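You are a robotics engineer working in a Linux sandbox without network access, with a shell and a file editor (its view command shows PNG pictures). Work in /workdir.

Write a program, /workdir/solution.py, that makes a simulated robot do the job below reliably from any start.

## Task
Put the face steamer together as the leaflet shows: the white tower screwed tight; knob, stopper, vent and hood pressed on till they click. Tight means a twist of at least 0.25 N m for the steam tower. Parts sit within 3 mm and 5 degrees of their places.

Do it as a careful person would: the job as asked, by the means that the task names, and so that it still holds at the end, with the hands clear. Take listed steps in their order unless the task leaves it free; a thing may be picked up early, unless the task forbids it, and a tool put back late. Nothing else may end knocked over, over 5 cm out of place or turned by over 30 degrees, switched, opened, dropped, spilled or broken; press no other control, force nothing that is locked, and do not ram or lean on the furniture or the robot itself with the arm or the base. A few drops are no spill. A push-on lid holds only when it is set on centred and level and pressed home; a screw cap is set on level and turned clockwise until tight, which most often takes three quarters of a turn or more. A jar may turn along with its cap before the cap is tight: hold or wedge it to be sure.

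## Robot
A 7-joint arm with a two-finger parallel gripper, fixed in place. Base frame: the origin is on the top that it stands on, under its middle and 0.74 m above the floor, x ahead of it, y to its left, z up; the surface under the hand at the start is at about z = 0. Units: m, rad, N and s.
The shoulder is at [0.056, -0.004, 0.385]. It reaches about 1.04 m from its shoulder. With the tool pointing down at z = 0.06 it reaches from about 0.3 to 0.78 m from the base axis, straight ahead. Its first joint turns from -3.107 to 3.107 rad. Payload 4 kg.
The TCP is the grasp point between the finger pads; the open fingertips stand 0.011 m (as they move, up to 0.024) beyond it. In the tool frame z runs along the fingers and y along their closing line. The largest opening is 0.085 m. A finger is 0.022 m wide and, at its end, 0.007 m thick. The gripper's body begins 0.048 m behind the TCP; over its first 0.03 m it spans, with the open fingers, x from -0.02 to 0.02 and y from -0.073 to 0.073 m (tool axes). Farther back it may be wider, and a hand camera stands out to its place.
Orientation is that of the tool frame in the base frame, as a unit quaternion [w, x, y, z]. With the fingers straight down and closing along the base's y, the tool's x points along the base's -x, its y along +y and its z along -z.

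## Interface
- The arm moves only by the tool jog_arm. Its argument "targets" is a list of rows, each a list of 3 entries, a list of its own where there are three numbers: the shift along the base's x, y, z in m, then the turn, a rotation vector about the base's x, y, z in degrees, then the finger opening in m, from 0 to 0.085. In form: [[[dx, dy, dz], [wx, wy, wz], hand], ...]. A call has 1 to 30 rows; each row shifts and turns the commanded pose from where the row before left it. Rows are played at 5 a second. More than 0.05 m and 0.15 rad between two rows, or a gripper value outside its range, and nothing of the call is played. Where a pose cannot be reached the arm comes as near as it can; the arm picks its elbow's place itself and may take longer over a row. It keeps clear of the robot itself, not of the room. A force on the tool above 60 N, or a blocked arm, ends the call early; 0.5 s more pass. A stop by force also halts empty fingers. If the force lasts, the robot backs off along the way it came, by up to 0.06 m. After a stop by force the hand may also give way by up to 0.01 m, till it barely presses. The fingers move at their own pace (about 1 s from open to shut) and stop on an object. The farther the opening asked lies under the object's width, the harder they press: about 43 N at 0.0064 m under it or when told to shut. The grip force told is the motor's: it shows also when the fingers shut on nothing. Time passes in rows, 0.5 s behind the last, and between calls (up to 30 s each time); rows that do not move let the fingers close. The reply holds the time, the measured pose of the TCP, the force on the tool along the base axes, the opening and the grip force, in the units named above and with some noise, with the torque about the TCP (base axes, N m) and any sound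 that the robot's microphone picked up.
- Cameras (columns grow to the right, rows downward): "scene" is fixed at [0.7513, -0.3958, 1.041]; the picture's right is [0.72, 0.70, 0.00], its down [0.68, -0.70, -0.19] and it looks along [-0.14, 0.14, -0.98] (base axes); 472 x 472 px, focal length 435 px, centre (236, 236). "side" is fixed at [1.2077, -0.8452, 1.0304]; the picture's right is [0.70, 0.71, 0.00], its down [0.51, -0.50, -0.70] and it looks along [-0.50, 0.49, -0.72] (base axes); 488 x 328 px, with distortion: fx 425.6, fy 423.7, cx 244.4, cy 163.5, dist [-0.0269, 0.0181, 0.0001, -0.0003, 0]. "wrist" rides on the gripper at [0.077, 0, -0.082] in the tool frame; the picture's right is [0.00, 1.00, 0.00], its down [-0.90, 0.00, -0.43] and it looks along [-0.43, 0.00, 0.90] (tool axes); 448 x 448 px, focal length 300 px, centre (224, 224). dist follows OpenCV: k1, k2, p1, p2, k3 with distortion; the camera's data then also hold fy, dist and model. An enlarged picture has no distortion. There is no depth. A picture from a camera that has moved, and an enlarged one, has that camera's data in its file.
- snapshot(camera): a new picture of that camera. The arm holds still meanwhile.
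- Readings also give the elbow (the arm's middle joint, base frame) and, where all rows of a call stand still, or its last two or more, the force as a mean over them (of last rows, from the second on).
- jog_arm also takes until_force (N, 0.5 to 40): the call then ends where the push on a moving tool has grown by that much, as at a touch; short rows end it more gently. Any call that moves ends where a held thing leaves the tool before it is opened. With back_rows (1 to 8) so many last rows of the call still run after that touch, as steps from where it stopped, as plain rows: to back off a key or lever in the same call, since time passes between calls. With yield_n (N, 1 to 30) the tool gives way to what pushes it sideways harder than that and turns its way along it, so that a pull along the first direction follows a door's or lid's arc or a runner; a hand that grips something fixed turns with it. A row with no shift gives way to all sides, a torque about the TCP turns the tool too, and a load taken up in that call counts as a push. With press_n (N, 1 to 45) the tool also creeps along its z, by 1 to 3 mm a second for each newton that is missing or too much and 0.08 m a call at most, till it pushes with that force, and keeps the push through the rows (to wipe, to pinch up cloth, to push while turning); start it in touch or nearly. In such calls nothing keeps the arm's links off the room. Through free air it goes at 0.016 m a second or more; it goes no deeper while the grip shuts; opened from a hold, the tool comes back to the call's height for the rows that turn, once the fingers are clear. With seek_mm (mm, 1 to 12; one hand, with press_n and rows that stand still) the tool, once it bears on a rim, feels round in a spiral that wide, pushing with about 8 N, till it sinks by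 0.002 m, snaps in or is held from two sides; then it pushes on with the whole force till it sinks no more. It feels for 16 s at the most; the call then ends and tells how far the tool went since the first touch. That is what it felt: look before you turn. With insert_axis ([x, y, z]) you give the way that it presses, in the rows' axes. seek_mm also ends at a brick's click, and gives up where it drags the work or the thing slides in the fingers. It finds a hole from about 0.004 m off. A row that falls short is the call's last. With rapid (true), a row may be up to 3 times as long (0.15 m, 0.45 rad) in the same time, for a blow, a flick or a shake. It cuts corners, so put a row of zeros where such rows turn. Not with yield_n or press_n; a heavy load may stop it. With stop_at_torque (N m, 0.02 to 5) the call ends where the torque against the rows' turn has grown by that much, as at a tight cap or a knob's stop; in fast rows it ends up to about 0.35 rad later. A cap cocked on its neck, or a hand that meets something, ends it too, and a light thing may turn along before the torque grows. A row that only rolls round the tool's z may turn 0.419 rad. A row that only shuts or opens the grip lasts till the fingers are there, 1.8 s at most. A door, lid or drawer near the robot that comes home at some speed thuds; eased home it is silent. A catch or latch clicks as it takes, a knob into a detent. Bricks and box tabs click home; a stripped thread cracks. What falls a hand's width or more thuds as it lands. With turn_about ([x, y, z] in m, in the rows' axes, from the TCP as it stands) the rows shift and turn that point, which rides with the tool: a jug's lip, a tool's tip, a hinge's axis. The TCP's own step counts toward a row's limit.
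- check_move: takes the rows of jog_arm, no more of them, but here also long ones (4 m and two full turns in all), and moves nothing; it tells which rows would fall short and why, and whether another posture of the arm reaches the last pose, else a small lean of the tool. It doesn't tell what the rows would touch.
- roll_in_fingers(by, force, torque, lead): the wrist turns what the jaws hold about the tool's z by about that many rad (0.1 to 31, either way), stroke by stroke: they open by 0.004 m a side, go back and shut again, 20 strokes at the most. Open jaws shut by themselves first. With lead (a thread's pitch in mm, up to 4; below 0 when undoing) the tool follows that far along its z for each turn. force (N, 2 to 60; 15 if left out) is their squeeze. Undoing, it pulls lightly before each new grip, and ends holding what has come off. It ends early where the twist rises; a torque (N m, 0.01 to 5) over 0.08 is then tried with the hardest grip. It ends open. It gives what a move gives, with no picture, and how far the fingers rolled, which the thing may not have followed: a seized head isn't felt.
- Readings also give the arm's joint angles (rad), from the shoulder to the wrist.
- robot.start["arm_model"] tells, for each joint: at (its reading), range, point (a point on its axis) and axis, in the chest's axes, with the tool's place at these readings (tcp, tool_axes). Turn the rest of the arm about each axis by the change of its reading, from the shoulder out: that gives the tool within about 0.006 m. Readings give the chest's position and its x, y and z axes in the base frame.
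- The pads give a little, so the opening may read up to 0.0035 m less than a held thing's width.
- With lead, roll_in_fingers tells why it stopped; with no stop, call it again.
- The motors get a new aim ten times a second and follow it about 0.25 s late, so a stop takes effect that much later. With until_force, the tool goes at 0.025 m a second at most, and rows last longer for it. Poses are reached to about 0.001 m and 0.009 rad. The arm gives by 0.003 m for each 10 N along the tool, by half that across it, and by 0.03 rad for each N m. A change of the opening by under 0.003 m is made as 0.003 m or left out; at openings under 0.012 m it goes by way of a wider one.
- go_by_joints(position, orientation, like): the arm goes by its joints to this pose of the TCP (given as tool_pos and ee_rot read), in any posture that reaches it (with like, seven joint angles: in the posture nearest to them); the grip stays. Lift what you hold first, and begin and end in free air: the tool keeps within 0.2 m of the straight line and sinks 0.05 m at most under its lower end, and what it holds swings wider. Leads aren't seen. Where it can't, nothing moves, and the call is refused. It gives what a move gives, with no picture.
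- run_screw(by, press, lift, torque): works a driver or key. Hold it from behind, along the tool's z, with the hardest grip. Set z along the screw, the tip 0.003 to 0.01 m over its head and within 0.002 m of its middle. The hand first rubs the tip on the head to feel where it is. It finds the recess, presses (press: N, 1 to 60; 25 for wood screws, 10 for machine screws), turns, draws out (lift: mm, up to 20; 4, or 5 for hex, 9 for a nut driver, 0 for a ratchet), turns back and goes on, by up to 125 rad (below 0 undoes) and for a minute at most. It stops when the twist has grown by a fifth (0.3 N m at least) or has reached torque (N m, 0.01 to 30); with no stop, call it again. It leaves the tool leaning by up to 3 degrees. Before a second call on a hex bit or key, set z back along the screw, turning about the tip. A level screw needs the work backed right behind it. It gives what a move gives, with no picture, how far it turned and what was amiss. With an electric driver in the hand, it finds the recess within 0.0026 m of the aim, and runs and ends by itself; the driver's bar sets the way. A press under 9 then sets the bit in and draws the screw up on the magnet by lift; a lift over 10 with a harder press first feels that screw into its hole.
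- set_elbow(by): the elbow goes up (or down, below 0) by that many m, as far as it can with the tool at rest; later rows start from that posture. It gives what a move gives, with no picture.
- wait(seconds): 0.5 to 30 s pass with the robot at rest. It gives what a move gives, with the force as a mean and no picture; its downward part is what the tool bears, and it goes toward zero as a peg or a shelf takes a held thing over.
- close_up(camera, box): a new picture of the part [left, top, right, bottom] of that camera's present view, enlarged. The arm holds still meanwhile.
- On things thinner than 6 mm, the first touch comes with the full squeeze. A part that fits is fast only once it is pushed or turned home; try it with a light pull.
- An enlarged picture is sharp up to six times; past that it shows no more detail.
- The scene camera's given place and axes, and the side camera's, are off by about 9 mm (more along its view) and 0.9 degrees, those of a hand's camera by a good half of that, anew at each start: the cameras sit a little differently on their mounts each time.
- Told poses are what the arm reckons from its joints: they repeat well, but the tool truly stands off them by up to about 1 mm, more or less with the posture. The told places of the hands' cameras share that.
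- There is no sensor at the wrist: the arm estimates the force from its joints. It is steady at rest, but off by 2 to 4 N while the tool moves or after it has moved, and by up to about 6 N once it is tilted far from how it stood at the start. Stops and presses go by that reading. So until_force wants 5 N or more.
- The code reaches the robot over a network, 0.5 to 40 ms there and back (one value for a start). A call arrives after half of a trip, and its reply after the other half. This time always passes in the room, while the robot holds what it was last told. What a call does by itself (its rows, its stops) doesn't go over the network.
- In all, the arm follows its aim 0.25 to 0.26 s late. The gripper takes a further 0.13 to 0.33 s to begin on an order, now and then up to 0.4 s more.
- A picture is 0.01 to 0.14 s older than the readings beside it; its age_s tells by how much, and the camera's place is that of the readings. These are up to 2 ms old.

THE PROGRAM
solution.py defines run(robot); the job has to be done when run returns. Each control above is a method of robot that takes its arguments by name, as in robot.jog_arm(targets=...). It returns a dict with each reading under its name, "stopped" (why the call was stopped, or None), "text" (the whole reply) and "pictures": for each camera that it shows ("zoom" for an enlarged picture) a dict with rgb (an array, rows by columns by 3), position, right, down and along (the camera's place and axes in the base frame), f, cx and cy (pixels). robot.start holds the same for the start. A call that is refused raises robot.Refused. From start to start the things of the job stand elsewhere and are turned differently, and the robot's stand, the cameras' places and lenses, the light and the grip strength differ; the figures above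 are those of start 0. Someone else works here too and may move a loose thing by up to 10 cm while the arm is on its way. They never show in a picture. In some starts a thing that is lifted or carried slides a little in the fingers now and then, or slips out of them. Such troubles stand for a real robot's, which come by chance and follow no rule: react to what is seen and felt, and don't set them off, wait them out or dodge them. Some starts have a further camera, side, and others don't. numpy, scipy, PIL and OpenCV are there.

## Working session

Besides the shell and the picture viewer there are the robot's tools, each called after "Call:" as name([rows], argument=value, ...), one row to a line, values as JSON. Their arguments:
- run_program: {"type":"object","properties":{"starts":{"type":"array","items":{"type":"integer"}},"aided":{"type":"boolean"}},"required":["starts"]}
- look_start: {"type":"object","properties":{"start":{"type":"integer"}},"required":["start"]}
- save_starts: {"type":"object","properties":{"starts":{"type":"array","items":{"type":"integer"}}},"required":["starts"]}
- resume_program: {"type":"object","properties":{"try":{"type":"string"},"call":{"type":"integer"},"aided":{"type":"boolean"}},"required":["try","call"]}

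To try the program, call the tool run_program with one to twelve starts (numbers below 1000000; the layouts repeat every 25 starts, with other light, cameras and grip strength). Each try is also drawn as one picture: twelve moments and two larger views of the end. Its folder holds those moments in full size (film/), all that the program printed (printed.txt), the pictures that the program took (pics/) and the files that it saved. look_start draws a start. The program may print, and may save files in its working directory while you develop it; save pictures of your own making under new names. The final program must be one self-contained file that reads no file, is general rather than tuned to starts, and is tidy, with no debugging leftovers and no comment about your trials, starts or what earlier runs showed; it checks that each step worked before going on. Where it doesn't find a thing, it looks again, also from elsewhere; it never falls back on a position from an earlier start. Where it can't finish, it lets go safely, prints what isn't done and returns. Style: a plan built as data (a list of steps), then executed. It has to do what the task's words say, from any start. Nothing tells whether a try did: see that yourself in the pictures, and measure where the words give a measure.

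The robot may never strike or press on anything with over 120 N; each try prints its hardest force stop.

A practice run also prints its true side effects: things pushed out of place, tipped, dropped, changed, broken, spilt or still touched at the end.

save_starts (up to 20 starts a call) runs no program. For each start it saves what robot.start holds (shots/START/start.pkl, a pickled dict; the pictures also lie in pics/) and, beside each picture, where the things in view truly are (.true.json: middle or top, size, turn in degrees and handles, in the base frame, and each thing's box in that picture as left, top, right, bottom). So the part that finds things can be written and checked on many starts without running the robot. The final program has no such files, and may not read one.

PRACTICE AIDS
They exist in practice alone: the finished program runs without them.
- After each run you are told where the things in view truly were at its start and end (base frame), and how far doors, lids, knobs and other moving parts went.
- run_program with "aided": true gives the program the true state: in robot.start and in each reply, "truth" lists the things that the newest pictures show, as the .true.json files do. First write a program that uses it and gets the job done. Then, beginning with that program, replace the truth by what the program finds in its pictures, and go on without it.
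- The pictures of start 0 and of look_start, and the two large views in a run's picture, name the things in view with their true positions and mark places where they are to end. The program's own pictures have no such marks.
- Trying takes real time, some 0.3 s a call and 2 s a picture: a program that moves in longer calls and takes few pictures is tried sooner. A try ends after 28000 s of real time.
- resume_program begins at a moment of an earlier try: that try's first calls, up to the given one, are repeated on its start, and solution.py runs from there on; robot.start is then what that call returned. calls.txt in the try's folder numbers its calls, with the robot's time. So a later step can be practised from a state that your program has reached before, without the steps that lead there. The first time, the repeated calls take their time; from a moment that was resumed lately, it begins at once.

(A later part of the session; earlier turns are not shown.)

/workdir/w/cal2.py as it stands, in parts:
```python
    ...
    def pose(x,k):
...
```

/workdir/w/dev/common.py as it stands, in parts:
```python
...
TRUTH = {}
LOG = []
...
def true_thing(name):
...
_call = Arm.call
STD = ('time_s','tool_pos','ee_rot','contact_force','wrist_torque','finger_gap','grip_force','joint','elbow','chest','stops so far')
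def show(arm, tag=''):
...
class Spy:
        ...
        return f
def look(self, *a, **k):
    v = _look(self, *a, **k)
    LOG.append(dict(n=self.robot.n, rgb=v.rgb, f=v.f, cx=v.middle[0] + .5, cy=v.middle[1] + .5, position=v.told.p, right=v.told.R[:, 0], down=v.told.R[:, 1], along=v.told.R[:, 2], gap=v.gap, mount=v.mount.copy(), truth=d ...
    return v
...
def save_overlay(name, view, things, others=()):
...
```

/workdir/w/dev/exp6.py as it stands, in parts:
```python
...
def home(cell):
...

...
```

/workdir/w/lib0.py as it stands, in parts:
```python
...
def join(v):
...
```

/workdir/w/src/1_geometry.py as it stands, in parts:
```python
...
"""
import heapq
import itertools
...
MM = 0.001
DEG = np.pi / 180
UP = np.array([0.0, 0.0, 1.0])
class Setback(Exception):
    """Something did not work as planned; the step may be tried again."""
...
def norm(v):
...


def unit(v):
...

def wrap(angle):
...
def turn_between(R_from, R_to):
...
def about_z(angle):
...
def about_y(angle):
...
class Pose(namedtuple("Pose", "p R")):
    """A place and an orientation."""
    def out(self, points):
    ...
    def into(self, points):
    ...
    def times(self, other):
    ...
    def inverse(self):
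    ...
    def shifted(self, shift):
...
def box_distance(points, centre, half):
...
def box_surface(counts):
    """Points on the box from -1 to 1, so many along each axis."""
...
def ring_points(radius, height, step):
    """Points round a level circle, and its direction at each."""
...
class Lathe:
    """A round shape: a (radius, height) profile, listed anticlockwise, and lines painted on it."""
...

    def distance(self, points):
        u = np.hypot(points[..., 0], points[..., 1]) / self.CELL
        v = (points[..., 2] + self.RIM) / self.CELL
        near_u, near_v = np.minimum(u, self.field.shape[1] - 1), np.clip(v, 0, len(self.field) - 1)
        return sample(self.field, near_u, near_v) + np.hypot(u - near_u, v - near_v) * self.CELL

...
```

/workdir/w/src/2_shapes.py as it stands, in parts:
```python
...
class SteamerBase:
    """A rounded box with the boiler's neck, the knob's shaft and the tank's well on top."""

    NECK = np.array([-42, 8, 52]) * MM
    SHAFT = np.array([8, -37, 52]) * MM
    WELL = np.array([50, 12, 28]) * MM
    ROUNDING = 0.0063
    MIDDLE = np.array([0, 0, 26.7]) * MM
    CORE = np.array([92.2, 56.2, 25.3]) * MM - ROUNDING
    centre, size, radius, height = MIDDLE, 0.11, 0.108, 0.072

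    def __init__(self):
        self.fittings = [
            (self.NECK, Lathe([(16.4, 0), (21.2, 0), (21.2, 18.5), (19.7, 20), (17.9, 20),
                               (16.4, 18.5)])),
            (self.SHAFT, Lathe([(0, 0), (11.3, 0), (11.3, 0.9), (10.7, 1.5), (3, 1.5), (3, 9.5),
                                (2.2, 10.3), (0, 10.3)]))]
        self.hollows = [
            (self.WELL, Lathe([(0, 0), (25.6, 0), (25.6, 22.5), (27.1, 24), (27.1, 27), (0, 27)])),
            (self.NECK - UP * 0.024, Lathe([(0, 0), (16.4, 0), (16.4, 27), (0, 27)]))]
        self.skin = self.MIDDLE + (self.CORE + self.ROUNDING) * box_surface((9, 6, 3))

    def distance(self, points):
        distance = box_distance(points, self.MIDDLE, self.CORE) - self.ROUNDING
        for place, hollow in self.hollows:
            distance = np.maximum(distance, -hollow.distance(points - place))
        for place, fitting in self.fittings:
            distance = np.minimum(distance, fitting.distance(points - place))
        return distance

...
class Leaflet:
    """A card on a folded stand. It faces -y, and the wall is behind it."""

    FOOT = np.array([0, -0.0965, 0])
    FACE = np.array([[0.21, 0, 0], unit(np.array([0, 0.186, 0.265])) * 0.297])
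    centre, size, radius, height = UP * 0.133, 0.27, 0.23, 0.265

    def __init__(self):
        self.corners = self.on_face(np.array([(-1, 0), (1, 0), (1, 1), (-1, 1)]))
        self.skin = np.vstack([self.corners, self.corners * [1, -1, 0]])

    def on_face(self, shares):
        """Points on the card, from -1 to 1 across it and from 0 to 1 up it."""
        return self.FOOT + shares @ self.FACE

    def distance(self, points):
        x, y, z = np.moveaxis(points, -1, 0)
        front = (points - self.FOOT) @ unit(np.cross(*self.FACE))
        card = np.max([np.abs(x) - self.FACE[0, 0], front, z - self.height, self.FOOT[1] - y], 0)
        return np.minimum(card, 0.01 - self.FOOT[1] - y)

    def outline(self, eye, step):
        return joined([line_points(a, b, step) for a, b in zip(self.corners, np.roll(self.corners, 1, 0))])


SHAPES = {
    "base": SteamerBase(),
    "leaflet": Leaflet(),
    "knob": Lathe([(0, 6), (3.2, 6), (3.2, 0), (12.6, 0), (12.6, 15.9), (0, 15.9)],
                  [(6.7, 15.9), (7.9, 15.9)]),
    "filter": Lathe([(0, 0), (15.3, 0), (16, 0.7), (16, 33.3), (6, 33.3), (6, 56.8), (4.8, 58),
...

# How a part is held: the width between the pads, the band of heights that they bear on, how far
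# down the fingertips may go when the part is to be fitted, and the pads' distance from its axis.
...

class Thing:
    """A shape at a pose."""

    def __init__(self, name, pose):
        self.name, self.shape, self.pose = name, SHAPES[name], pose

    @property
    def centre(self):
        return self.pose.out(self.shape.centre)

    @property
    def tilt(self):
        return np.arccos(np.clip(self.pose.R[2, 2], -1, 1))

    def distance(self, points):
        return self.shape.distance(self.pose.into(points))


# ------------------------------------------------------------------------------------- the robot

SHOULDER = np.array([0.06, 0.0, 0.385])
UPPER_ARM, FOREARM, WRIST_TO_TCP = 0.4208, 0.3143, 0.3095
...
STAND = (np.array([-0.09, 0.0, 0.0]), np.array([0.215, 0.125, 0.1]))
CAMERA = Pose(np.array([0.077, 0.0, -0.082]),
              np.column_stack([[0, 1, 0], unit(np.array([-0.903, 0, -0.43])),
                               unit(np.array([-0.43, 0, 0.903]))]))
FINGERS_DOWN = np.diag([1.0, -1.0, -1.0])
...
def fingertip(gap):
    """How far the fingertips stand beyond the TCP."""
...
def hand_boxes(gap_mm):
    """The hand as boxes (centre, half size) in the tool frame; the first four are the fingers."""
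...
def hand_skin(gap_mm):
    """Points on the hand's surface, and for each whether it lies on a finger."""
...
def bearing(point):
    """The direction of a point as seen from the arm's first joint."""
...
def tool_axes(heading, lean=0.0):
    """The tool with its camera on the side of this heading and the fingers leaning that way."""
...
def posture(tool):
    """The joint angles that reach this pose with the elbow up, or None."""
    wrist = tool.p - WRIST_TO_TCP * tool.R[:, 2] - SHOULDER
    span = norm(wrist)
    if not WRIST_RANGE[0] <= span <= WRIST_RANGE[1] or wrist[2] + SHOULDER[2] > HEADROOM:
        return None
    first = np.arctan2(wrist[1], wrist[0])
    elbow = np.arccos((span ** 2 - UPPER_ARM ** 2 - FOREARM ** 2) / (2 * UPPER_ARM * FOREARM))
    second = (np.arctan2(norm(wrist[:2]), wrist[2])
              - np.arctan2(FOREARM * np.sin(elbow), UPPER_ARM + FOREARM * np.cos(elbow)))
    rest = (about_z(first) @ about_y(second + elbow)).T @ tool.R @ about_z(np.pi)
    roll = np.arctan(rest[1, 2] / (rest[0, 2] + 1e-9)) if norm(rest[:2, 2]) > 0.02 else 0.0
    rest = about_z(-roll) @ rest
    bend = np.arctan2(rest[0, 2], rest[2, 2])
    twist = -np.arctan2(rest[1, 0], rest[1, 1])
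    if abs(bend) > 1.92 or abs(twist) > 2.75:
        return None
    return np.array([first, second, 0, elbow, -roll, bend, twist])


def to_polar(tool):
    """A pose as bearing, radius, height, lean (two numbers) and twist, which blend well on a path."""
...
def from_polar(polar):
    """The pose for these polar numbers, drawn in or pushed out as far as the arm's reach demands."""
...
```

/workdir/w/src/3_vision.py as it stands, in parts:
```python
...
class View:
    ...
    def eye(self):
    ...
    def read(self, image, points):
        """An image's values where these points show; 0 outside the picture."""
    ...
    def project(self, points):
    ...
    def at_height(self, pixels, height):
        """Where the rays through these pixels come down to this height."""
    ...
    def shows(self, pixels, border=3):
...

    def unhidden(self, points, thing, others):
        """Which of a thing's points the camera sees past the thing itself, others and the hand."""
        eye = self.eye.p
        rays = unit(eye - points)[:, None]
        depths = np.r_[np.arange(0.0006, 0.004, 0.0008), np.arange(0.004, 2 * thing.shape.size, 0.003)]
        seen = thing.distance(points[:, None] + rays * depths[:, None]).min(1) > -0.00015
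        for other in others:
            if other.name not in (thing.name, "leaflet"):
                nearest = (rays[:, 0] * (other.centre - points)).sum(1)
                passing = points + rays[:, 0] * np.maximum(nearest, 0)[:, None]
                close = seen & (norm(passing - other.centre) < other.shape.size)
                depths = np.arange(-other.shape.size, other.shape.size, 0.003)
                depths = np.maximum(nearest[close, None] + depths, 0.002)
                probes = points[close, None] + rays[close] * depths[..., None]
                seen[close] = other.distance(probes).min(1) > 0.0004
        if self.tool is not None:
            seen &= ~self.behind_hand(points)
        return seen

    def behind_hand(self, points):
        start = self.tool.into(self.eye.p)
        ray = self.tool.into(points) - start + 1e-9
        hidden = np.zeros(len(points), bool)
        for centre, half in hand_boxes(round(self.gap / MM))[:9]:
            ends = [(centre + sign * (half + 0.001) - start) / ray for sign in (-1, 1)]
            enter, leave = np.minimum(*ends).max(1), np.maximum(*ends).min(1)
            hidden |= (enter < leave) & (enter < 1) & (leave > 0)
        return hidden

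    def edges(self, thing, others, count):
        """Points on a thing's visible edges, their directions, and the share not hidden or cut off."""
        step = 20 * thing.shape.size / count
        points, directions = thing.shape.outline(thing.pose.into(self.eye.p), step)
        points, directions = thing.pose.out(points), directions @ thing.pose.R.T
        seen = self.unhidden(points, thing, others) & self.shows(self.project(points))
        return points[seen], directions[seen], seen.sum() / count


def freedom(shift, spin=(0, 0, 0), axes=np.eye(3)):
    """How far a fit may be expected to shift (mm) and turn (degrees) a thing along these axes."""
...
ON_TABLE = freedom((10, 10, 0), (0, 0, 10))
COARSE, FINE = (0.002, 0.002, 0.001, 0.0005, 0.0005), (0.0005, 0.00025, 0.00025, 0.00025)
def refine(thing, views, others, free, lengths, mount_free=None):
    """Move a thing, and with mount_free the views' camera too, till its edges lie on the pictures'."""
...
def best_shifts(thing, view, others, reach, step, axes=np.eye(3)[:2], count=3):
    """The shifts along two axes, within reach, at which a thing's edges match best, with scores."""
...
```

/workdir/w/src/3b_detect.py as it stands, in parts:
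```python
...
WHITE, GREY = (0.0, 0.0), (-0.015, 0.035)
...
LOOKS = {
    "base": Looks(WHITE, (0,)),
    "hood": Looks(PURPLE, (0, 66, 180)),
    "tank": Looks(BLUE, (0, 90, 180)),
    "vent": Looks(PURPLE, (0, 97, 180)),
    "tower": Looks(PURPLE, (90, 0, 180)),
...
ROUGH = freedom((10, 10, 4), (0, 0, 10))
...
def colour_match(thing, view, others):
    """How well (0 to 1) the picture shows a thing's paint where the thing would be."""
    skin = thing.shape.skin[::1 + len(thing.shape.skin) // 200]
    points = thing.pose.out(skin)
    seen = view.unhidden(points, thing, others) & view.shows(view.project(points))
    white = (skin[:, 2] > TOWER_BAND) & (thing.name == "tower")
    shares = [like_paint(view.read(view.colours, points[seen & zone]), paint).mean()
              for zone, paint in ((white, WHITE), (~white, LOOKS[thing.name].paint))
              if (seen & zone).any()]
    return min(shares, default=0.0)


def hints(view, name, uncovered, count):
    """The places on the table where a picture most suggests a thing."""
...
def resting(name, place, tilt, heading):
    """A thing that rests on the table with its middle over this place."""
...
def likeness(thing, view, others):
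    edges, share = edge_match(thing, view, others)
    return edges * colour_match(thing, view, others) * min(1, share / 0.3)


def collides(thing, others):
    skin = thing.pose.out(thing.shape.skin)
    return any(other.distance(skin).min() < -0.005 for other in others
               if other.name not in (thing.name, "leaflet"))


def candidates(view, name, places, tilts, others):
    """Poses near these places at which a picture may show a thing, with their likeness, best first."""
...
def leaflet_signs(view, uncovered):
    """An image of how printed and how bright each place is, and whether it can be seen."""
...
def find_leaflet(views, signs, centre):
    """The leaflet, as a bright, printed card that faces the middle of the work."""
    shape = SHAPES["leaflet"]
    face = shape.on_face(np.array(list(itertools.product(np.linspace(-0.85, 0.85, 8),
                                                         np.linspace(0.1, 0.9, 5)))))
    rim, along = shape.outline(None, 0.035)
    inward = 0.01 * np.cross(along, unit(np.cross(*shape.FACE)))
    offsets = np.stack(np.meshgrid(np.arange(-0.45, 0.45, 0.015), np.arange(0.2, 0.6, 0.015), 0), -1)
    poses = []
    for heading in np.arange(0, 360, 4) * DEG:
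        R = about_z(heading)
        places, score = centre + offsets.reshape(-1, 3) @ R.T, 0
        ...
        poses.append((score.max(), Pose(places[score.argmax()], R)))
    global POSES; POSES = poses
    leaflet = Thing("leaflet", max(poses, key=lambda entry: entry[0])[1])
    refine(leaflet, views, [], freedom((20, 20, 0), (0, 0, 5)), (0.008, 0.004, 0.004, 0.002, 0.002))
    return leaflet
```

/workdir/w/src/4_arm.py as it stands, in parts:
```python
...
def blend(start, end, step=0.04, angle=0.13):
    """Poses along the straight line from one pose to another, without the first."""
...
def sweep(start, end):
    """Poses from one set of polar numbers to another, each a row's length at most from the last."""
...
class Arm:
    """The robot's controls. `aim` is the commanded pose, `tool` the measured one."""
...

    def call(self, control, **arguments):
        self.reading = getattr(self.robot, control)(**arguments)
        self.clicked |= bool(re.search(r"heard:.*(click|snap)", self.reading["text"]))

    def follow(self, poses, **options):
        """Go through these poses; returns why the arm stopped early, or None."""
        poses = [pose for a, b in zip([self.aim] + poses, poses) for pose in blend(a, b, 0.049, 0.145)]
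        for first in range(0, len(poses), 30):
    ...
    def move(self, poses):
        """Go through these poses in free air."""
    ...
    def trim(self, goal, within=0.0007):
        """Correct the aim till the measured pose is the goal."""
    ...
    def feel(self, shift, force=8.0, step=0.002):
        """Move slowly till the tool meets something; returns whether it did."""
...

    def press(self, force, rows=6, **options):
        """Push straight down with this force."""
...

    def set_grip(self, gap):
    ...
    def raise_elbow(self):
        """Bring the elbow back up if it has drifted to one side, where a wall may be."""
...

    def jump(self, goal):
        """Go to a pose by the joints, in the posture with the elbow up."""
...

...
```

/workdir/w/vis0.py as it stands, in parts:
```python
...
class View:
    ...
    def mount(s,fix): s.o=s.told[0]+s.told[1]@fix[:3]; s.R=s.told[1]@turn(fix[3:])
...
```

```bash
cd /workdir; python3 - <<'E'
p='w/src/2_shapes.py'; s=open(p).read()
a=s.index('    centre, size, radius, height = MIDDLE, 0.11'); b=s.index('        self.hollows = [')
s=s[:a]+'''    centre, radius = MIDDLE, 0.108

    def __init__(self):
        self.fittings = {
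            "neck": (self.NECK, Lathe([(16.4, 0), (21.2, 0), (21.2, 18.5), (19.7, 20), (17.9, 20),
                                       (16.4, 18.5)])),
            "shaft": (self.SHAFT, Lathe([(0, 0), (11.3, 0), (11.3, 0.9), (10.7, 1.5), (3, 1.5),
                                         (3, 9.5), (2.2, 10.3), (0, 10.3)]))}
'''+s[b:]
s=s.replace('''    def distance(self, points):
        distance = box_distance(points, self.MIDDLE''','''    @property
    def height(self):
        return self.top_at(self.NECK)

    @property
    def size(self):
        return max(0.11, np.hypot(0.095, self.height - self.MIDDLE[2]))

    def top_at(self, seat):
        """How high the base, with what is fitted to it, stands at a seat."""
        return max([self.NECK[2]] + [place[2] + fitting.height for place, fitting in self.fittings.values()
                                     if np.allclose(place[:2], seat[:2])])

    def distance(self, points):
        distance = box_distance(points, self.MIDDLE''')
s=s.replace('for place, fitting in self.fittings:','for place, fitting in self.fittings.values():')
s=s.replace('''"""A rounded box with the boiler's neck, the knob's shaft and the tank's well on top."""''','''"""A rounded box with the tank's well, the boiler's neck, the knob's shaft and the fitted parts."""''')
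a=s.index('# How a part is held'); b=s.index('class Thing')
s=s[:a]+'''# How a part is held: its width between the pads, the band of heights that they may bear on, how far
# down the fingertips may go when it is to be fitted, the pads' distance from its axis, and by how
# much the jaws close under its width to hold it and open over its width to let it go.
Hold = namedtuple("Hold", "width low high fitting offset squeeze play")
HOLDS = {name: Hold(*np.array(values) * MM) for name, values in {
    "knob": (25.6, 2.5, 16, 3, 0, 8, 10),
    "filter": (12, 35, 58, 45, 0, 8, 10),
    "seal": (7.9, 2, 8, 3.5, 22.8, 8, 5),
    "tower": (53.6, 28, 62, 32, 0, 8, 12),
    "cup": (40, 14, 30, 23.5, 0, 8, 10),
    "wick": (25, 10, 34, 27.5, 0, 5, 10),
    "tank": (50.4, 42, 73, 48, 0, 8, 10),
    "stopper": (30, 5, 18, 10.5, 0, 8, 10),
    "vent": (50.6, 7, 33, 10, 0, 8, 12),
    "hood": (4, 55, 66, 55, 51.3, 8, 10),
}.items()}


'''+s[b:]
s=s.replace('''    def distance(self, points):
        return self.shape.distance(self.pose.into(points))
''','''    @property
    def skin(self):
        return self.pose.out(self.shape.skin)

    def distance(self, points):
        return self.shape.distance(self.pose.into(points))
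''')
s=s.replace('return np.minimum(card, 0.01 - self.FOOT[1] - y)','return np.minimum(card, 0.01 - self.FOOT[1] - y) - self.MARGIN')
s=s.replace('''    centre, size, radius, height = UP * 0.133''','''    MARGIN = 0.005
    centre, size, radius, height = UP * 0.133''')
s=s.replace('''"knob": Lathe([(0, 6), (3.2, 6), (3.2, 0), (12.6, 0), (12.6, 15.9), (0, 15.9)],''','''"knob": Lathe([(0, 9), (3.2, 9), (3.2, 0), (12.6, 0), (12.6, 15.9), (0, 15.9)],''')
open(p,'w').write(s)

p='w/src/3_vision.py'; s=open(p).read()
a=s.index('    def unhidden('); b=s.index('    def behind_hand')
s=s[:a]+'''    def in_sight(self, points, thing, others):
        """Which of a thing's points show, and what share that is of those that face the camera."""
        rays = unit(self.eye.p - points)[:, None]
        depths = np.r_[np.arange(0.0006, 0.004, 0.0008), np.arange(0.004, 2 * thing.shape.size, 0.003)]
        facing = thing.distance(points[:, None] + rays * depths[:, None]).min(1) > -0.00015
        seen = facing & self.shows(self.project(points))
        if self.tool is not None:
            seen &= ~self.behind_hand(points)
        for other in others:
            nearest = (rays[:, 0] * (other.centre - points)).sum(1)
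            passing = points + rays[:, 0] * np.maximum(nearest, 0)[:, None]
            close = seen & (norm(passing - other.centre) < other.shape.size)
            if other.name not in (thing.name, "leaflet") and close.any():
                depths = np.arange(-other.shape.size, other.shape.size, 0.003)
                depths = np.maximum(nearest[close, None] + depths, 0.002)
                probes = points[close, None] + rays[close] * depths[..., None]
                seen[close] = other.distance(probes).min(1) > 0.0004
        return seen, seen.sum() / max(facing.sum(), 1)

'''+s[b:]
s=s.replace('''        seen = self.unhidden(points, thing, others) & self.shows(self.project(points))
        return points[seen], directions[seen], seen.sum() / count
''','''        seen, share = self.in_sight(points, thing, others)
        return points[seen], directions[seen], share
''')
open(p,'w').write(s)

p='w/src/3b_detect.py'; s=open(p).read()
s=s.replace("    seen = view.unhidden(points, thing, others) & view.shows(view.project(points))\n","    seen, _ = view.in_sight(points, thing, others)\n")
s=s.replace("min(1, share / 0.3)","min(1, share / 0.5)")
s=s.replace('''    skin = thing.pose.out(thing.shape.skin)
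    return any(other.distance(skin).min()''','''    return any(other.distance(thing.skin).min()''')
s=s.replace("    global POSES; POSES = poses\n","")
open(p,'w').write(s)

p='w/src/4_arm.py'; s=open(p).read()
s=s.replace('''        self.reading = getattr(self.robot, control)(**arguments)
''','''        try:
            self.reading = getattr(self.robot, control)(**arguments)
        except self.robot.Refused as refusal:
            self.aim = self.tool
            raise Setback(f"the robot refused a move ({refusal})") from refusal
''')
s=s.replace('''    def call(self''','''    @property
    def grip_force(self):
        return self.reading["grip_force"]

    @property
    def holding(self):
        return self.gap > max(self.grip + 0.0003, 0.0012) and self.grip_force > 1.5

    def call(self''')
s=s.replace('''    def press(self''','''    def lower(self, goal):
        """Go straight to a pose near other things, and stop at any touch."""
        if self.follow(blend(self.aim, goal, 0.012), until_force=9):
            raise Setback("the hand met something on its way down")

    def press(self''')
a=s.index('    def jump('); b=s.index('    def look(')
s=s[:a]+'''    def bodies(self, camera):
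        """The corners of the parts of the robot that may stand in this camera's view."""
        tool, cube, ball = self.tool, box_surface((2, 2, 2)), 0.085 * unit(box_surface((3, 3, 3)))
        margin = 0.003 if camera == "wrist" else 0.015
        hand = [tool.out(centre + (half + margin) * cube)
                for centre, half in hand_boxes(round(self.gap / MM))]
        stand = [STAND[0] + (STAND[1] + margin) * cube]
        if camera == "wrist":
            return hand[:9] + stand
        joints = [SHOULDER * [1, 1, 0], SHOULDER, self.reading["elbow"],
                  tool.p - WRIST_TO_TCP * tool.R[:, 2], tool.p - 0.05 * tool.R[:, 2]]
        return hand + stand + [np.vstack([a + ball, b + ball]) for a, b in zip(joints, joints[1:])]

'''+s[b:]
open(p,'w').write(s.rstrip('\n')+'\n')
E
cat > w/src/5_cell.py <<'E'


# ------------------------------------------------------------------------------------- planning

# A grasp is the tool's pose in a part's frame, with the jaws' gaps on the part and on the way to it.
Grasp = namedtuple("Grasp", "tool closed opened cost")
Reach = namedtuple("Reach", "cost part grasp tool rise")
FITTING_LEANS = (0, -5, 5, -10, 10, -18, 18, -30, 30)
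ANY_LEANS = FITTING_LEANS + tuple(sign * lean for lean in (45, 60, 72, 90, 110, 135, 160)
                                  for sign in (1, -1))


def grasps(name, leans, fitting=False):
    """Ways to hold a part. Each may be turned round the part's axis."""
    hold = HOLDS[name]
    for lean, depth, side, extra in itertools.product(np.multiply(leans, DEG), (0.01, 0.004),
                                                      (1, -1) if hold.offset else (1,), (0.018, 0.01)):
        inset = 0.011 * abs(np.sin(lean)) + depth * abs(np.cos(lean))
        height = (hold.fitting if fitting else hold.low) + inset if np.cos(lean) > -0.01 else hold.high - inset
        if hold.low - 0.003 <= height <= hold.high + 0.003:
            R = tool_axes(0, lean)
            tool = Pose([0, side * hold.offset, height] - R[:, 2] * (fingertip(hold.width) - depth), R)
            yield Grasp(tool, hold.width, hold.width + extra, 0.3 * (depth < 0.01) + 0.4 * (extra < 0.018))


def pushes(gap, height):
    """Ways to set the fingertips on a part at this height."""
    for lean in np.multiply(FITTING_LEANS, DEG):
        R = tool_axes(0, lean)
        yield Grasp(Pose(UP * height - R[:, 2] * fingertip(gap), R), gap, gap, 2 * abs(lean))


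def spun(pose, angle):
    """A round part's pose, turned about its own axis."""
    return Pose(pose.p, pose.R @ about_z(angle))


def spins(pose):
    """The turns about a part's axis at which the jaws close level."""
    if abs(pose.R[2, 2]) > 0.95:
        return np.arange(0, 360, 15) * DEG
    return np.arctan2(pose.R[2, 1], pose.R[2, 0]) + np.array([0, np.pi])


def strain(tool):
    """How awkward a pose is for the arm; infinite where it is out of reach."""
    joints = posture(tool)
    if joints is None:
        return np.inf
    lean = np.arccos(-tool.R[2, 2].clip(-1, 1))
    sideways = abs(tool.R[:, 2] @ about_z(bearing(tool.p))[:, 1])
    stretch = max(0, 0.55 - joints[3], joints[3] - 2.35)
    return lean + 2 * sideways + 0.12 * joints[6] ** 2 + stretch


def viewpoint(target, heading, lean, distance):
    """The tool pose whose camera looks at a point from this far."""
    R = tool_axes(bearing(target) + heading, lean)
    return Pose(target - R @ (CAMERA.R[:, 2] * distance + CAMERA.p), R)


class Cell:
    """What is known to stand where, and moves that keep clear of it."""

    def __init__(self, arm):
        self.arm, self.things = arm, {}
        self.held = self.in_hand = None

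    def others(self, *names):
        return [thing for name, thing in self.things.items() if name not in names]

    def carried(self):
        """The part in the hand, at its present pose."""
        if self.held:
            self.held.pose = self.arm.tool.times(self.in_hand)
        return self.held

    def distance(self, points, ignore=(), table=True):
        """How far each point is from the table, the robot's foot and the things, up to 4 cm."""
        column = np.maximum(norm((points - SHOULDER)[:, :2]) - 0.06, points[:, 2] - 0.46)
        distance = np.minimum(np.minimum(column, box_distance(points, *STAND)), 0.04)
        for thing in self.others(*ignore):
            near = (norm(points - thing.centre) < thing.shape.size + 0.04) | (thing.name == "leaflet")
            if near.any():
                distance[near] = np.minimum(distance[near], thing.distance(points[near]))
        return np.minimum(distance, points[:, 2]) if table else distance

    def room(self, tool, gap, ignore=(), over=None):
        """The room to spare round the hand and the forearm; fingers right over `over` don't count."""
        joints = posture(tool)
        if joints is None:
            return -1.0
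        points, on_finger = hand_skin(round(gap / MM))
        points = tool.out(points)
        hand = self.distance(points, ignore) - np.where(on_finger, 0.001, 0.006)
        if over is not None and over.tilt < 0.3:
            hand = hand[norm((points - over.pose.p)[:, :2]) > (over.shape.radius + 0.004) * (points[:, 2] > 0.02)]
        elbow = SHOULDER + about_z(joints[0]) @ about_y(joints[1]) @ UP * UPPER_ARM
        forearm = np.linspace(tool.p - WRIST_TO_TCP * tool.R[:, 2], elbow, 8)
        shell = (forearm[:, None] + 0.05 * np.vstack([np.eye(3), -np.eye(3)])).reshape(-1, 3)
        return min(hand.min(), self.distance(shell).min() - 0.01)

    def reaches(self, parts, holds, placing=False):
        """Ways to bring the hand down to any of these parts, or to set one there; cheapest first."""
        ways = [(part, grasp, spun(part.pose, angle).times(grasp.tool))
                for part in parts for grasp in holds for angle in spins(part.pose)]
        waiting = sorted((strain(tool) + grasp.cost, index) for index, (_, grasp, tool) in enumerate(ways))
        ready = []
        for cost, index in waiting + [(np.inf, None)]:
            while ready and ready[0][0] <= cost:
                yield heapq.heappop(ready)[2]
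            if cost == np.inf:
                return
            part, grasp, tool = ways[index]
            lowest = tool.out(hand_skin(round(grasp.closed / MM))[0])[:, 2].min()
            rise = 0.03 if placing else max(0.035, part.skin[:, 2].max() + 0.015 - lowest)
            ignore, over = ((part.name,), part) if placing else ((), None)
            room = self.room(tool, grasp.closed, (part.name,), over)
            for lift in np.linspace(0, rise, 4):
                if room >= 0:
                    room = min(room, self.room(tool.shifted(UP * lift), grasp.opened, ignore, over))
            if room >= 0:
                cost += 200 * max(0, 0.005 - room)
                heapq.heappush(ready, (cost, index, Reach(cost, part, grasp, tool, rise)))

    def best_reach(self, parts, holds, placing=False):
        return next(self.reaches(parts, list(holds), placing), None)

    def room_in_transit(self, tool):
        ignore = [self.held.name] if self.held else []
        room = self.room(tool, max(self.arm.gap, self.arm.grip), ignore)
        if self.held:
            skin = tool.times(self.in_hand).out(self.held.shape.skin[::3])
            room = min(room, self.distance(skin, ignore).min())
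        return room

    def above_all(self, tool):
        """This pose, raised till the hand and its load would pass over anything on the table."""
        points = hand_skin(round(min(self.arm.gap, self.arm.grip) / MM))[0]
        if self.held:
            points = np.vstack([points, self.in_hand.out(self.held.shape.skin)])
        tallest = max(SHAPES["tank"].height, SHAPES["base"].height)
        polar = to_polar(tool)
        polar[2] += max(0, tallest + 0.015 - tool.out(points)[:, 2].min())
        return from_polar(polar)

    def route(self, goal):
        """Poses that lead up, round and down to the goal, clear of everything; or None."""
        start, end = to_polar(self.arm.aim), to_polar(goal)
        ends = min(0, self.room_in_transit(self.arm.aim), self.room_in_transit(goal)) - 0.001
        lowest = [to_polar(self.above_all(tool)) for tool in (self.arm.aim, goal)]
        for wanted, radius, height in itertools.product((0.02, 0.008), (None, 0.4, 0.3, 0.55),
                                                        np.arange(0.12, 0.4, 0.03)):
            first, last = (np.r_[polar[:2], max(polar[2], height), polar[3:]] for polar in lowest)
            detour = [np.r_[polar[0], radius, polar[2:]] for polar in (first, last) if radius]
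            corners = [start, first] + detour + [last, end]
            legs = [sweep(a, b) for a, b in zip(corners, corners[1:])]
            across = (pose for leg in legs[1:-1] for pose in leg[:-1])
            if (all(self.room_in_transit(pose) >= wanted for pose in across)
                    and all(self.room_in_transit(pose) >= ends for leg in legs for pose in leg)):
                return [pose for leg in legs for pose in leg]
        return None

    def travel(self, goal):
        poses = self.route(goal)
        if poses is None:
            raise Setback("there is no clear way for the arm")
        for first in range(0, len(poses), 12):
            self.arm.move(poses[first:first + 12])
            self.arm.raise_elbow()
E
cat > w/src/6_survey.py <<'E'


# ------------------------------------------------------------------------------------- finding things

CALIBRATION_VIEWS = ((-130, 0), (-65, 0), (0, 25), (0, -10), (65, 0), (130, 0))
MOUNT_SPREAD = np.repeat([0.006, 0.012], 3)
MOVE_LIMIT = 0.13  # how far away a thing is looked for first when it has left its place


class Survey(Cell):
    """Finding the things and keeping track of them. `lost` names those whose place is not known."""

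    def __init__(self, arm):
        super().__init__(arm)
        self.lost, self.seen_at, self.look_alikes = set(LOOKS), [], []
        self.calibrated = False

    def look(self, at=None, size=None):
        self.carried()
        return self.arm.look("wrist", at, size)

    def present(self, *names):
        return self.others(*self.lost, *names)

    def loose(self):
        """The names of the things that should stand on the table, apart from the leaflet."""
        return [name for name in LOOKS if name not in SHAPES["base"].fittings
                and not (self.held and self.held.name == name) and (self.calibrated or name == "base")]

    def masks(self, name):
        """The corners of the known things, which hide the table where this one is looked for."""
        bodies = [thing.skin for thing in self.present(name)]
        if name != "base" and "base" not in self.lost:
            base = self.things["base"]
            bodies += [base.pose.out(place + fitting.skin) for place, fitting in base.shape.fittings.values()]
        return bodies

    def scan(self, thorough=()):
        """Take a picture, check the things that should show in it, and look for the others."""
        view = self.look()
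        for name in [name for name in self.loose() if name in self.lost or not self.track(name, view)]:
            self.spot(name, view, name in thorough)
        return view

    def track(self, name, view):
        """Whether a picture shows a thing at its place; if it should but doesn't, the thing is lost."""
        thing, others = self.things[name], self.present(name)
        trial = Thing(name, thing.pose)
        refine(trial, [view], others, ON_TABLE, COARSE)
        edges, share = edge_match(trial, view, others)
        shown = share > 0.15 and edges > 0.35 and colour_match(trial, view, others) > 0.35
        if share > 0.45 and shown:
            thing.pose = trial.pose
        elif share > 0.45:
            self.lost.add(name)
        return shown

    def spot(self, name, view, thorough):
        """Look for a thing in a picture, and note its pose if an enlarged picture bears it out."""
        last, looks = self.things.get(name), LOOKS[name]
        uncovered = view.uncovered(self.masks(name) + self.arm.bodies("wrist"))
        places = hints(view, name, uncovered, {GREY: 8, WHITE: 4}.get(looks.paint, 3))
        if name not in self.lost:
            places = [place for place in places if norm((place - last.centre)[:2]) < MOVE_LIMIT
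                      and all(norm((place - other)[:2]) > 0.03 for other in self.look_alikes)]
        tilts = looks.tilts if thorough else [round(last.tilt / DEG) if last else looks.tilts[0]]
        tried = []
        for score, thing in candidates(view, name, places, tilts, self.present(name)):
            if score < (0.28 if name in self.lost else 0.42) or len(tried) > 1 + thorough:
                return
            if all(norm(thing.pose.p - place) > 0.008 for place in tried):
                tried.append(thing.pose.p)
                if self.confirm(thing):
                    self.things[name] = thing
                    self.lost.discard(name)
                    self.seen_at.append(thing.centre)
                    return
                self.look_alikes.append(thing.centre)

    def confirm(self, thing, lengths=COARSE + FINE):
        """Fit a thing's pose in an enlarged picture; returns whether it is that thing."""
        view, others = self.look(thing.centre, 1.3 * thing.shape.size), self.present(thing.name)
        refine(thing, [view], others, ON_TABLE if self.calibrated else ROUGH, lengths)
        edges, share = edge_match(thing, view, others)
        return edges > 0.5 and share > 0.4

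    def vantage(self, target, turned):
        """A pose from which the camera sees a place, best on the side given by `turned`; or None."""
        tools = [(heading, viewpoint(target, heading, lean, 0.29)) for heading, lean in itertools.product(
            np.arange(-150, 151, 30) * DEG, np.array([0, 15, -12, -25, 30, 45, 60]) * DEG)]
        for _, tool in sorted(tools, key=lambda entry: strain(entry[1]) + 0.4 * abs(entry[0] - turned)):
            tool = self.above_all(tool)
            if self.room_in_transit(tool) > 0.02 and self.route(tool):
                return tool
        return None

    def places_for(self, name):
        """Where to look for a thing: round its last place, where the scene camera hints, everywhere."""
        last = self.things.get(name)
        if last:
            yield last.centre * [1, 1, 0]
        for _ in range(2):
            view = self.arm.look("scene")
            yield from hints(view, name, view.uncovered(self.masks(name) + self.arm.bodies("scene")), 4)
        line = np.arange(-0.6, 0.61, 0.1)
        grid = self.middle + np.stack(np.meshgrid(line, line, 0), -1).reshape(-1, 3)
        grid = grid[view.shows(view.project(grid)) & (self.distance(grid + UP * 0.01, table=False) > 0)]
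        yield from sorted(grid, key=lambda place: norm(place - (last.centre if last else self.middle)))

    def find(self, name, rounds=((False, 0.0), (True, 1.5))):
        """A thing at its present place; it is looked for if it is lost."""
        for thorough, turned in rounds if name in self.lost else ():
            views, thorough = [], thorough or name in self.things
            for place in self.places_for(name):
                if not any(view.shows(view.project(place), 70) and norm(view.eye.p - place) < 0.38
                           and not view.behind_hand(place[None])[0] for view in views):
                    tool = self.vantage(place, turned)
                    if tool is not None:
                        self.travel(tool)
                        views.append(self.scan([name] * thorough))
                    if name not in self.lost:
                        return self.things[name]
        if name in self.lost:
            raise Setback(f"the {name} can't be found")
        return self.things[name]

    def look_round(self):
        """Bring the hand over the middle of the work, and find the leaflet and the base from there."""
        arm, scene = self.arm, self.arm.look("scene")
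        self.middle = scene.at_height(scene.middle, 0)
        shots = [(scene, arm.bodies("scene"))]
        start, end = to_polar(arm.tool), to_polar(Pose(self.middle + UP * 0.24, FINGERS_DOWN))
        twist = arm.reading["joint angles"][6]
        start[5] = twist + wrap(start[5] - twist)
        end[1], end[5] = np.clip(end[1], 0.38, 0.6), np.copysign(2.3, start[5])
        low = start + 0.15 * (end - start)
        low[2] = min(start[2], 0.26)
        arm.move(sweep(start, low) + sweep(low, end))
        arm.raise_elbow()
        for twist in np.linspace(end[5], -end[5], 4):
            arm.move(sweep(to_polar(arm.aim), np.r_[end[:5], twist]))
            arm.raise_elbow()
            shots.append((self.scan() if "base" in self.lost else self.look(), arm.bodies("wrist")))
        shots.append((arm.look("scene"), arm.bodies("scene")))
        if "base" in self.lost:
            self.place_leaflet(shots)
        self.find("base")
        self.place_leaflet(shots)
        self.calibrate()
        for name in self.loose():
            with contextlib.suppress(Setback):
                self.find(name)
        self.place_leaflet(shots)

    def place_leaflet(self, shots):
        """Set the scene camera right by the things found so far, then find the leaflet."""
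        views, things = [view for view, _ in shots], self.present("leaflet")
        shifts = [shift for thing in things for _, shift in best_shifts(thing, views[0], [], 0.045, 0.003, count=1)]
        if shifts:
            views[0].mount[:3] -= np.median(shifts, 0) @ views[0].told.R
        signs = [leaflet_signs(view, view.uncovered(bodies + [thing.skin for thing in things]))
                 for view, bodies in shots]
        self.things["leaflet"] = find_leaflet(views, signs, self.middle)

    def calibrate(self):
        """Find how the hand's camera really sits, from pictures of the base from several sides."""
        for _ in range(4):
            base, views = self.find("base"), []
            target = base.pose.p * [1, 1, 0] + UP * 0.05
            for heading, lean in CALIBRATION_VIEWS:
                tools = (viewpoint(target, heading * DEG, (lean + more) * DEG, 0.23) for more in (0, 12, -12, 24, -24))
                tool = next((tool for tool in tools if self.room_in_transit(tool) > 0.02 and self.route(tool)), None)
                if tool is not None:
                    self.travel(tool)
                    views.append(self.look(target, 0.125))
            base.pose = Pose(target * [1, 1, 0], base.pose.R)
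            refine(base, views, [], ON_TABLE, (0.004, 0.004) + COARSE + FINE, MOUNT_SPREAD)
            self.calibrated = len(views) > 2 and all(edge_match(base, view, [])[0] > 0.5 for view in views)
            if self.calibrated:
                return
            self.arm.mounts["wrist"][:] = 0
            self.lost.add("base")
        raise Setback("the hand's camera can't be calibrated")
E
cat > w/src/7_job.py <<'E'


# ------------------------------------------------------------------------------------- the job

# A step of the leaflet: the part, its seat on the base, the height of its foot (mm) when the hand lets
# go of it and when it is home, how it is made fast, and for a push the jaws' gap and the height on
# the part (mm) at which the fingertips bear.
Step = namedtuple("Step", "part seat let_go home finish gap bear", defaults=(0, 0))
PLAN = [
    Step("knob", SteamerBase.SHAFT, 58.5, 53.6, "click", 0, 15.9),
    Step("filter", SteamerBase.NECK, 63, 28, "push", 0, 58),
    Step("seal", SteamerBase.NECK, 69, 52, "push", 45.5, 8),
    Step("tower", SteamerBase.NECK, 66, 60, "screw"),
    Step("cup", SteamerBase.NECK, 112, 112, "rest"),
    Step("wick", SteamerBase.NECK, 116, 116, "rest"),
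    Step("tank", SteamerBase.WELL, 28, 28, "rest"),
    Step("stopper", SteamerBase.WELL, 112.5, 111, "click", 0, 19.9),
    Step("vent", SteamerBase.NECK, 123.5, 122, "click", 0, 35),
    Step("hood", SteamerBase.NECK, 128, 127, "click", 63, 30),
]
TIGHT = 0.5  # N m; twice the twist asked for, since the arm only estimates it
ATTEMPTS = 8


class Job(Survey):
    """The steps of the assembly."""

    def assemble(self, step):
        """Do one step, going on after a setback from wherever the part then is."""
        for attempt in range(1, ATTEMPTS + 1):
            try:
                if step.part not in SHAPES["base"].fittings:
                    self.fetch(step)
                    self.insert(step)
                getattr(self, step.finish)(step)
                self.check(step)
                return
            except Setback as setback:
                print(f"{step.part}: {setback}")
                self.back_off()
                if attempt == ATTEMPTS:
                    raise

    def back_off(self):
        """Lift the hand clear, and note it if the part has left the fingers."""
        arm = self.arm
        if self.held and not arm.holding:
            self.lost.add(self.carried().name)
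            self.held = None
        with contextlib.suppress(Setback):
            arm.move(blend(arm.aim, self.above_all(arm.aim), 0.02))

    # ----- taking and laying down

    def seated(self, step, height):
        """The step's part as it would stand on its seat at this height (mm)."""
        return Thing(step.part, Pose(self.find("base").pose.out(np.r_[step.seat[:2], height * MM]), np.eye(3)))

    def present_grasp(self):
        hold = HOLDS[self.held.name]
        return Grasp(self.in_hand.inverse(), hold.width, hold.width + hold.play, 0)

    def way_in(self, step, grasp):
        """The best way to set the part on its seat with this grasp, or None."""
        hold = HOLDS[step.part]
        fingers = grasp.tool.out(hand_skin(round(hold.width / MM))[0])
        if fingers[:, 2].min() < hold.fitting - 0.002 or grasp.tool.R[2, 2] > -0.8:
            return None
        grasp = grasp._replace(opened=hold.width + hold.play, cost=0)
        return self.best_reach([self.seated(step, step.let_go)], [grasp], placing=True)

    def free_places(self, name, tilt):
        """The part at rest on bare places among the things, where it is easily reached."""
        view, radius = self.arm.look("scene"), SHAPES[name].size
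        marked = view.detail * view.uncovered(self.arm.bodies("scene") + [self.things[name].skin])
        border = cv2.convexHull(np.array(self.seen_at, np.float32)[:, :2].copy())
        places = []
        for away, side in itertools.product(np.arange(0.36, 0.67, 0.03), np.arange(-110, 111, 4) * DEG):
            place = SHOULDER * [1, 1, 0] + about_z(side)[:, 0] * away
            disc = place + np.vstack([ring_points(radius * share, 0.01, 0.01)[0] for share in (0.3, 0.7, 1.1)])
            room = self.distance(disc, (name,), table=False).min()
            if cv2.pointPolygonTest(border, place[:2].tolist(), False) > 0 and room > 0.01:
                places.append((10 * view.read(marked, disc).mean() - 30 * room
                               + norm(place - self.things[name].centre), place))
        chosen = []
        for _, place in sorted(places, key=lambda entry: entry[0]):
            if len(chosen) < 8 and all(norm(place - other) > 0.06 for other in chosen):
                chosen.append(place)
        headings = np.arange(0, 360, 30 if tilt else 360) * DEG
        return [resting(name, place, tilt * DEG, heading) for place in chosen for heading in headings]

    def best_pick(self, part, holds, onward):
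        """The way to take a part that costs least together with the onward move; or None."""
        best, lowest, tried = None, np.inf, set()
        for reach in self.reaches([part], list(holds)):
            if reach.cost >= lowest:
                break
            key = reach.grasp.tool.p.tobytes() + reach.grasp.tool.R.tobytes()
            if key not in tried:
                tried.add(key)
                then = onward(reach.grasp)
                if then and reach.cost + then.cost < lowest:
                    best, lowest = reach, reach.cost + then.cost
        return best

    def choose_pick(self, step):
        """A way to take the part: to fit it if possible, else to set it where it can be taken better."""
        part = self.find(step.part)
        reach = self.best_pick(part, grasps(part.name, FITTING_LEANS, fitting=True),
                               lambda grasp: self.way_in(step, grasp)) if part.tilt < 0.6 else None
        for tilt in sorted(LOOKS[part.name].tilts)[:2]:
            if reach is None:
                places = self.free_places(part.name, tilt)
                reach = self.best_pick(part, grasps(part.name, ANY_LEANS),
                                       lambda grasp: self.best_reach(places, [grasp], placing=True))
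        if reach is None:
            self.lost.add(part.name)
            raise Setback("there is no way to take it")
        return reach

    def fetch(self, step):
        """Get the part into the hand, held so that it can be fitted."""
        self.find("base")
        for _ in range(4):
            if not self.held:
                self.pick(self.choose_pick(step))
            if self.way_in(step, self.present_grasp()):
                return
            self.put_down()
        raise Setback("it can't be held so that it can be fitted")

    def pick(self, reach):
        arm, part, hold = self.arm, reach.part, HOLDS[reach.part.name]
        planned, on_part = part.centre, part.pose.inverse().times(reach.tool)
        arm.grip = reach.grasp.opened
        self.travel(self.above_all(reach.tool.shifted(UP * reach.rise)))
        self.scan()
        if self.things[part.name] is not part or self.room(reach.tool, hold.width, (part.name,)) < -0.002:
            raise Setback("things have been moved")
        for rise in (reach.rise, 0):
            arm.lower(self.hand_on(part, reach).shifted(UP * rise))
            if not self.sight(part) or norm(part.centre - planned) > 0.012:
                self.lost.add(part.name)
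                raise Setback("it is no longer where it was")
        arm.trim(self.hand_on(part, reach), 0.001)
        arm.set_grip(hold.width - hold.squeeze)
        arm.follow([arm.aim] * 2)
        if not arm.holding or not -0.005 < arm.gap - hold.width < 0.003 or not self.sight(part):
            arm.set_grip(reach.grasp.opened)
            self.lost.add(part.name)
            raise Setback("the fingers did not close on it as they should")
        self.held, self.in_hand = part, arm.tool.inverse().times(part.pose)
        arm.shift(UP * 0.03, 0.015)

    @staticmethod
    def hand_on(part, reach):
        """The tool's pose for a reach, now that the part's pose is known better."""
        tools = [spun(part.pose, angle).times(reach.grasp.tool) for angle in spins(part.pose)]
        return min(tools, key=lambda tool: norm(turn_between(tool.R, reach.tool.R)))

    def sight(self, part):
        """Fit a standing or lying part's pose from close by; returns whether it is there."""
        view, others = self.look(part.centre, 1.5 * part.shape.size), self.present(part.name)
        refine(part, [view], others, ON_TABLE if part.tilt > 0.3 else freedom((10, 10, 0)), COARSE + FINE)
        return edge_match(part, view, others)[0] > 0.35

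    def check_hold(self):
        """Look whether the part has slid in the fingers, and note how it now sits in them."""
        part, tool = self.carried(), self.arm.tool
        if not self.arm.holding:
            raise Setback("it has slipped out of the fingers")
        view, others = self.look(part.centre, 1.3 * part.shape.size + 0.008), self.present(part.name)
        pads = tool.out(UP * (fingertip(self.arm.gap) - 0.008))
        best, score = part.pose, edge_match(part, view, others)[0] + 0.07
        for swing in np.array([0, -8, 8, -18, 18]) * DEG:
            trial = Thing(part.name, part.pose.turned(tool.R[:, 1] * swing, pads))
            for _, shift in best_shifts(trial, view, others, 0.012, 0.0015, tool.R.T[::2], count=1):
                trial.pose = trial.pose.shifted(shift)
            refine(trial, [view], others, freedom((3, 0.2, 3), (0, 4, 0), tool.R), COARSE[1:] + FINE)
            match = edge_match(trial, view, others)[0]
            if match > score:
                best, score = trial.pose, match
        if score < 0.35:
            raise Setback("it doesn't show in the fingers")
        part.pose, self.in_hand = best, tool.inverse().times(best)

    def put_down(self):
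        """Set the part in the hand on a bare place, upright if possible."""
        arm, part, reach = self.arm, self.held, None
        for tilt in sorted(LOOKS[part.name].tilts):
            reach = reach or self.best_reach(self.free_places(part.name, tilt), [self.present_grasp()], placing=True)
        if reach is None:
            raise Setback("there is no place to set it down")
        self.travel(self.above_all(reach.tool.shifted(UP * reach.rise)))
        self.check_hold()
        reach = self.best_reach([reach.part], [self.present_grasp()], placing=True) or reach
        arm.lower(reach.tool.shifted(UP * 0.008))
        if not arm.feel(-UP * 0.016, 6) and part.name != "wick":
            raise Setback("it did not meet the table")
        self.let_go(part.shape.height)
        part.pose = Pose(np.r_[part.pose.p[:2], reach.part.pose.p[2]], reach.part.pose.R)

    def let_go(self, rise):
        hold = HOLDS[self.carried().name]
        self.held = None
        self.arm.set_grip(hold.width + hold.play)
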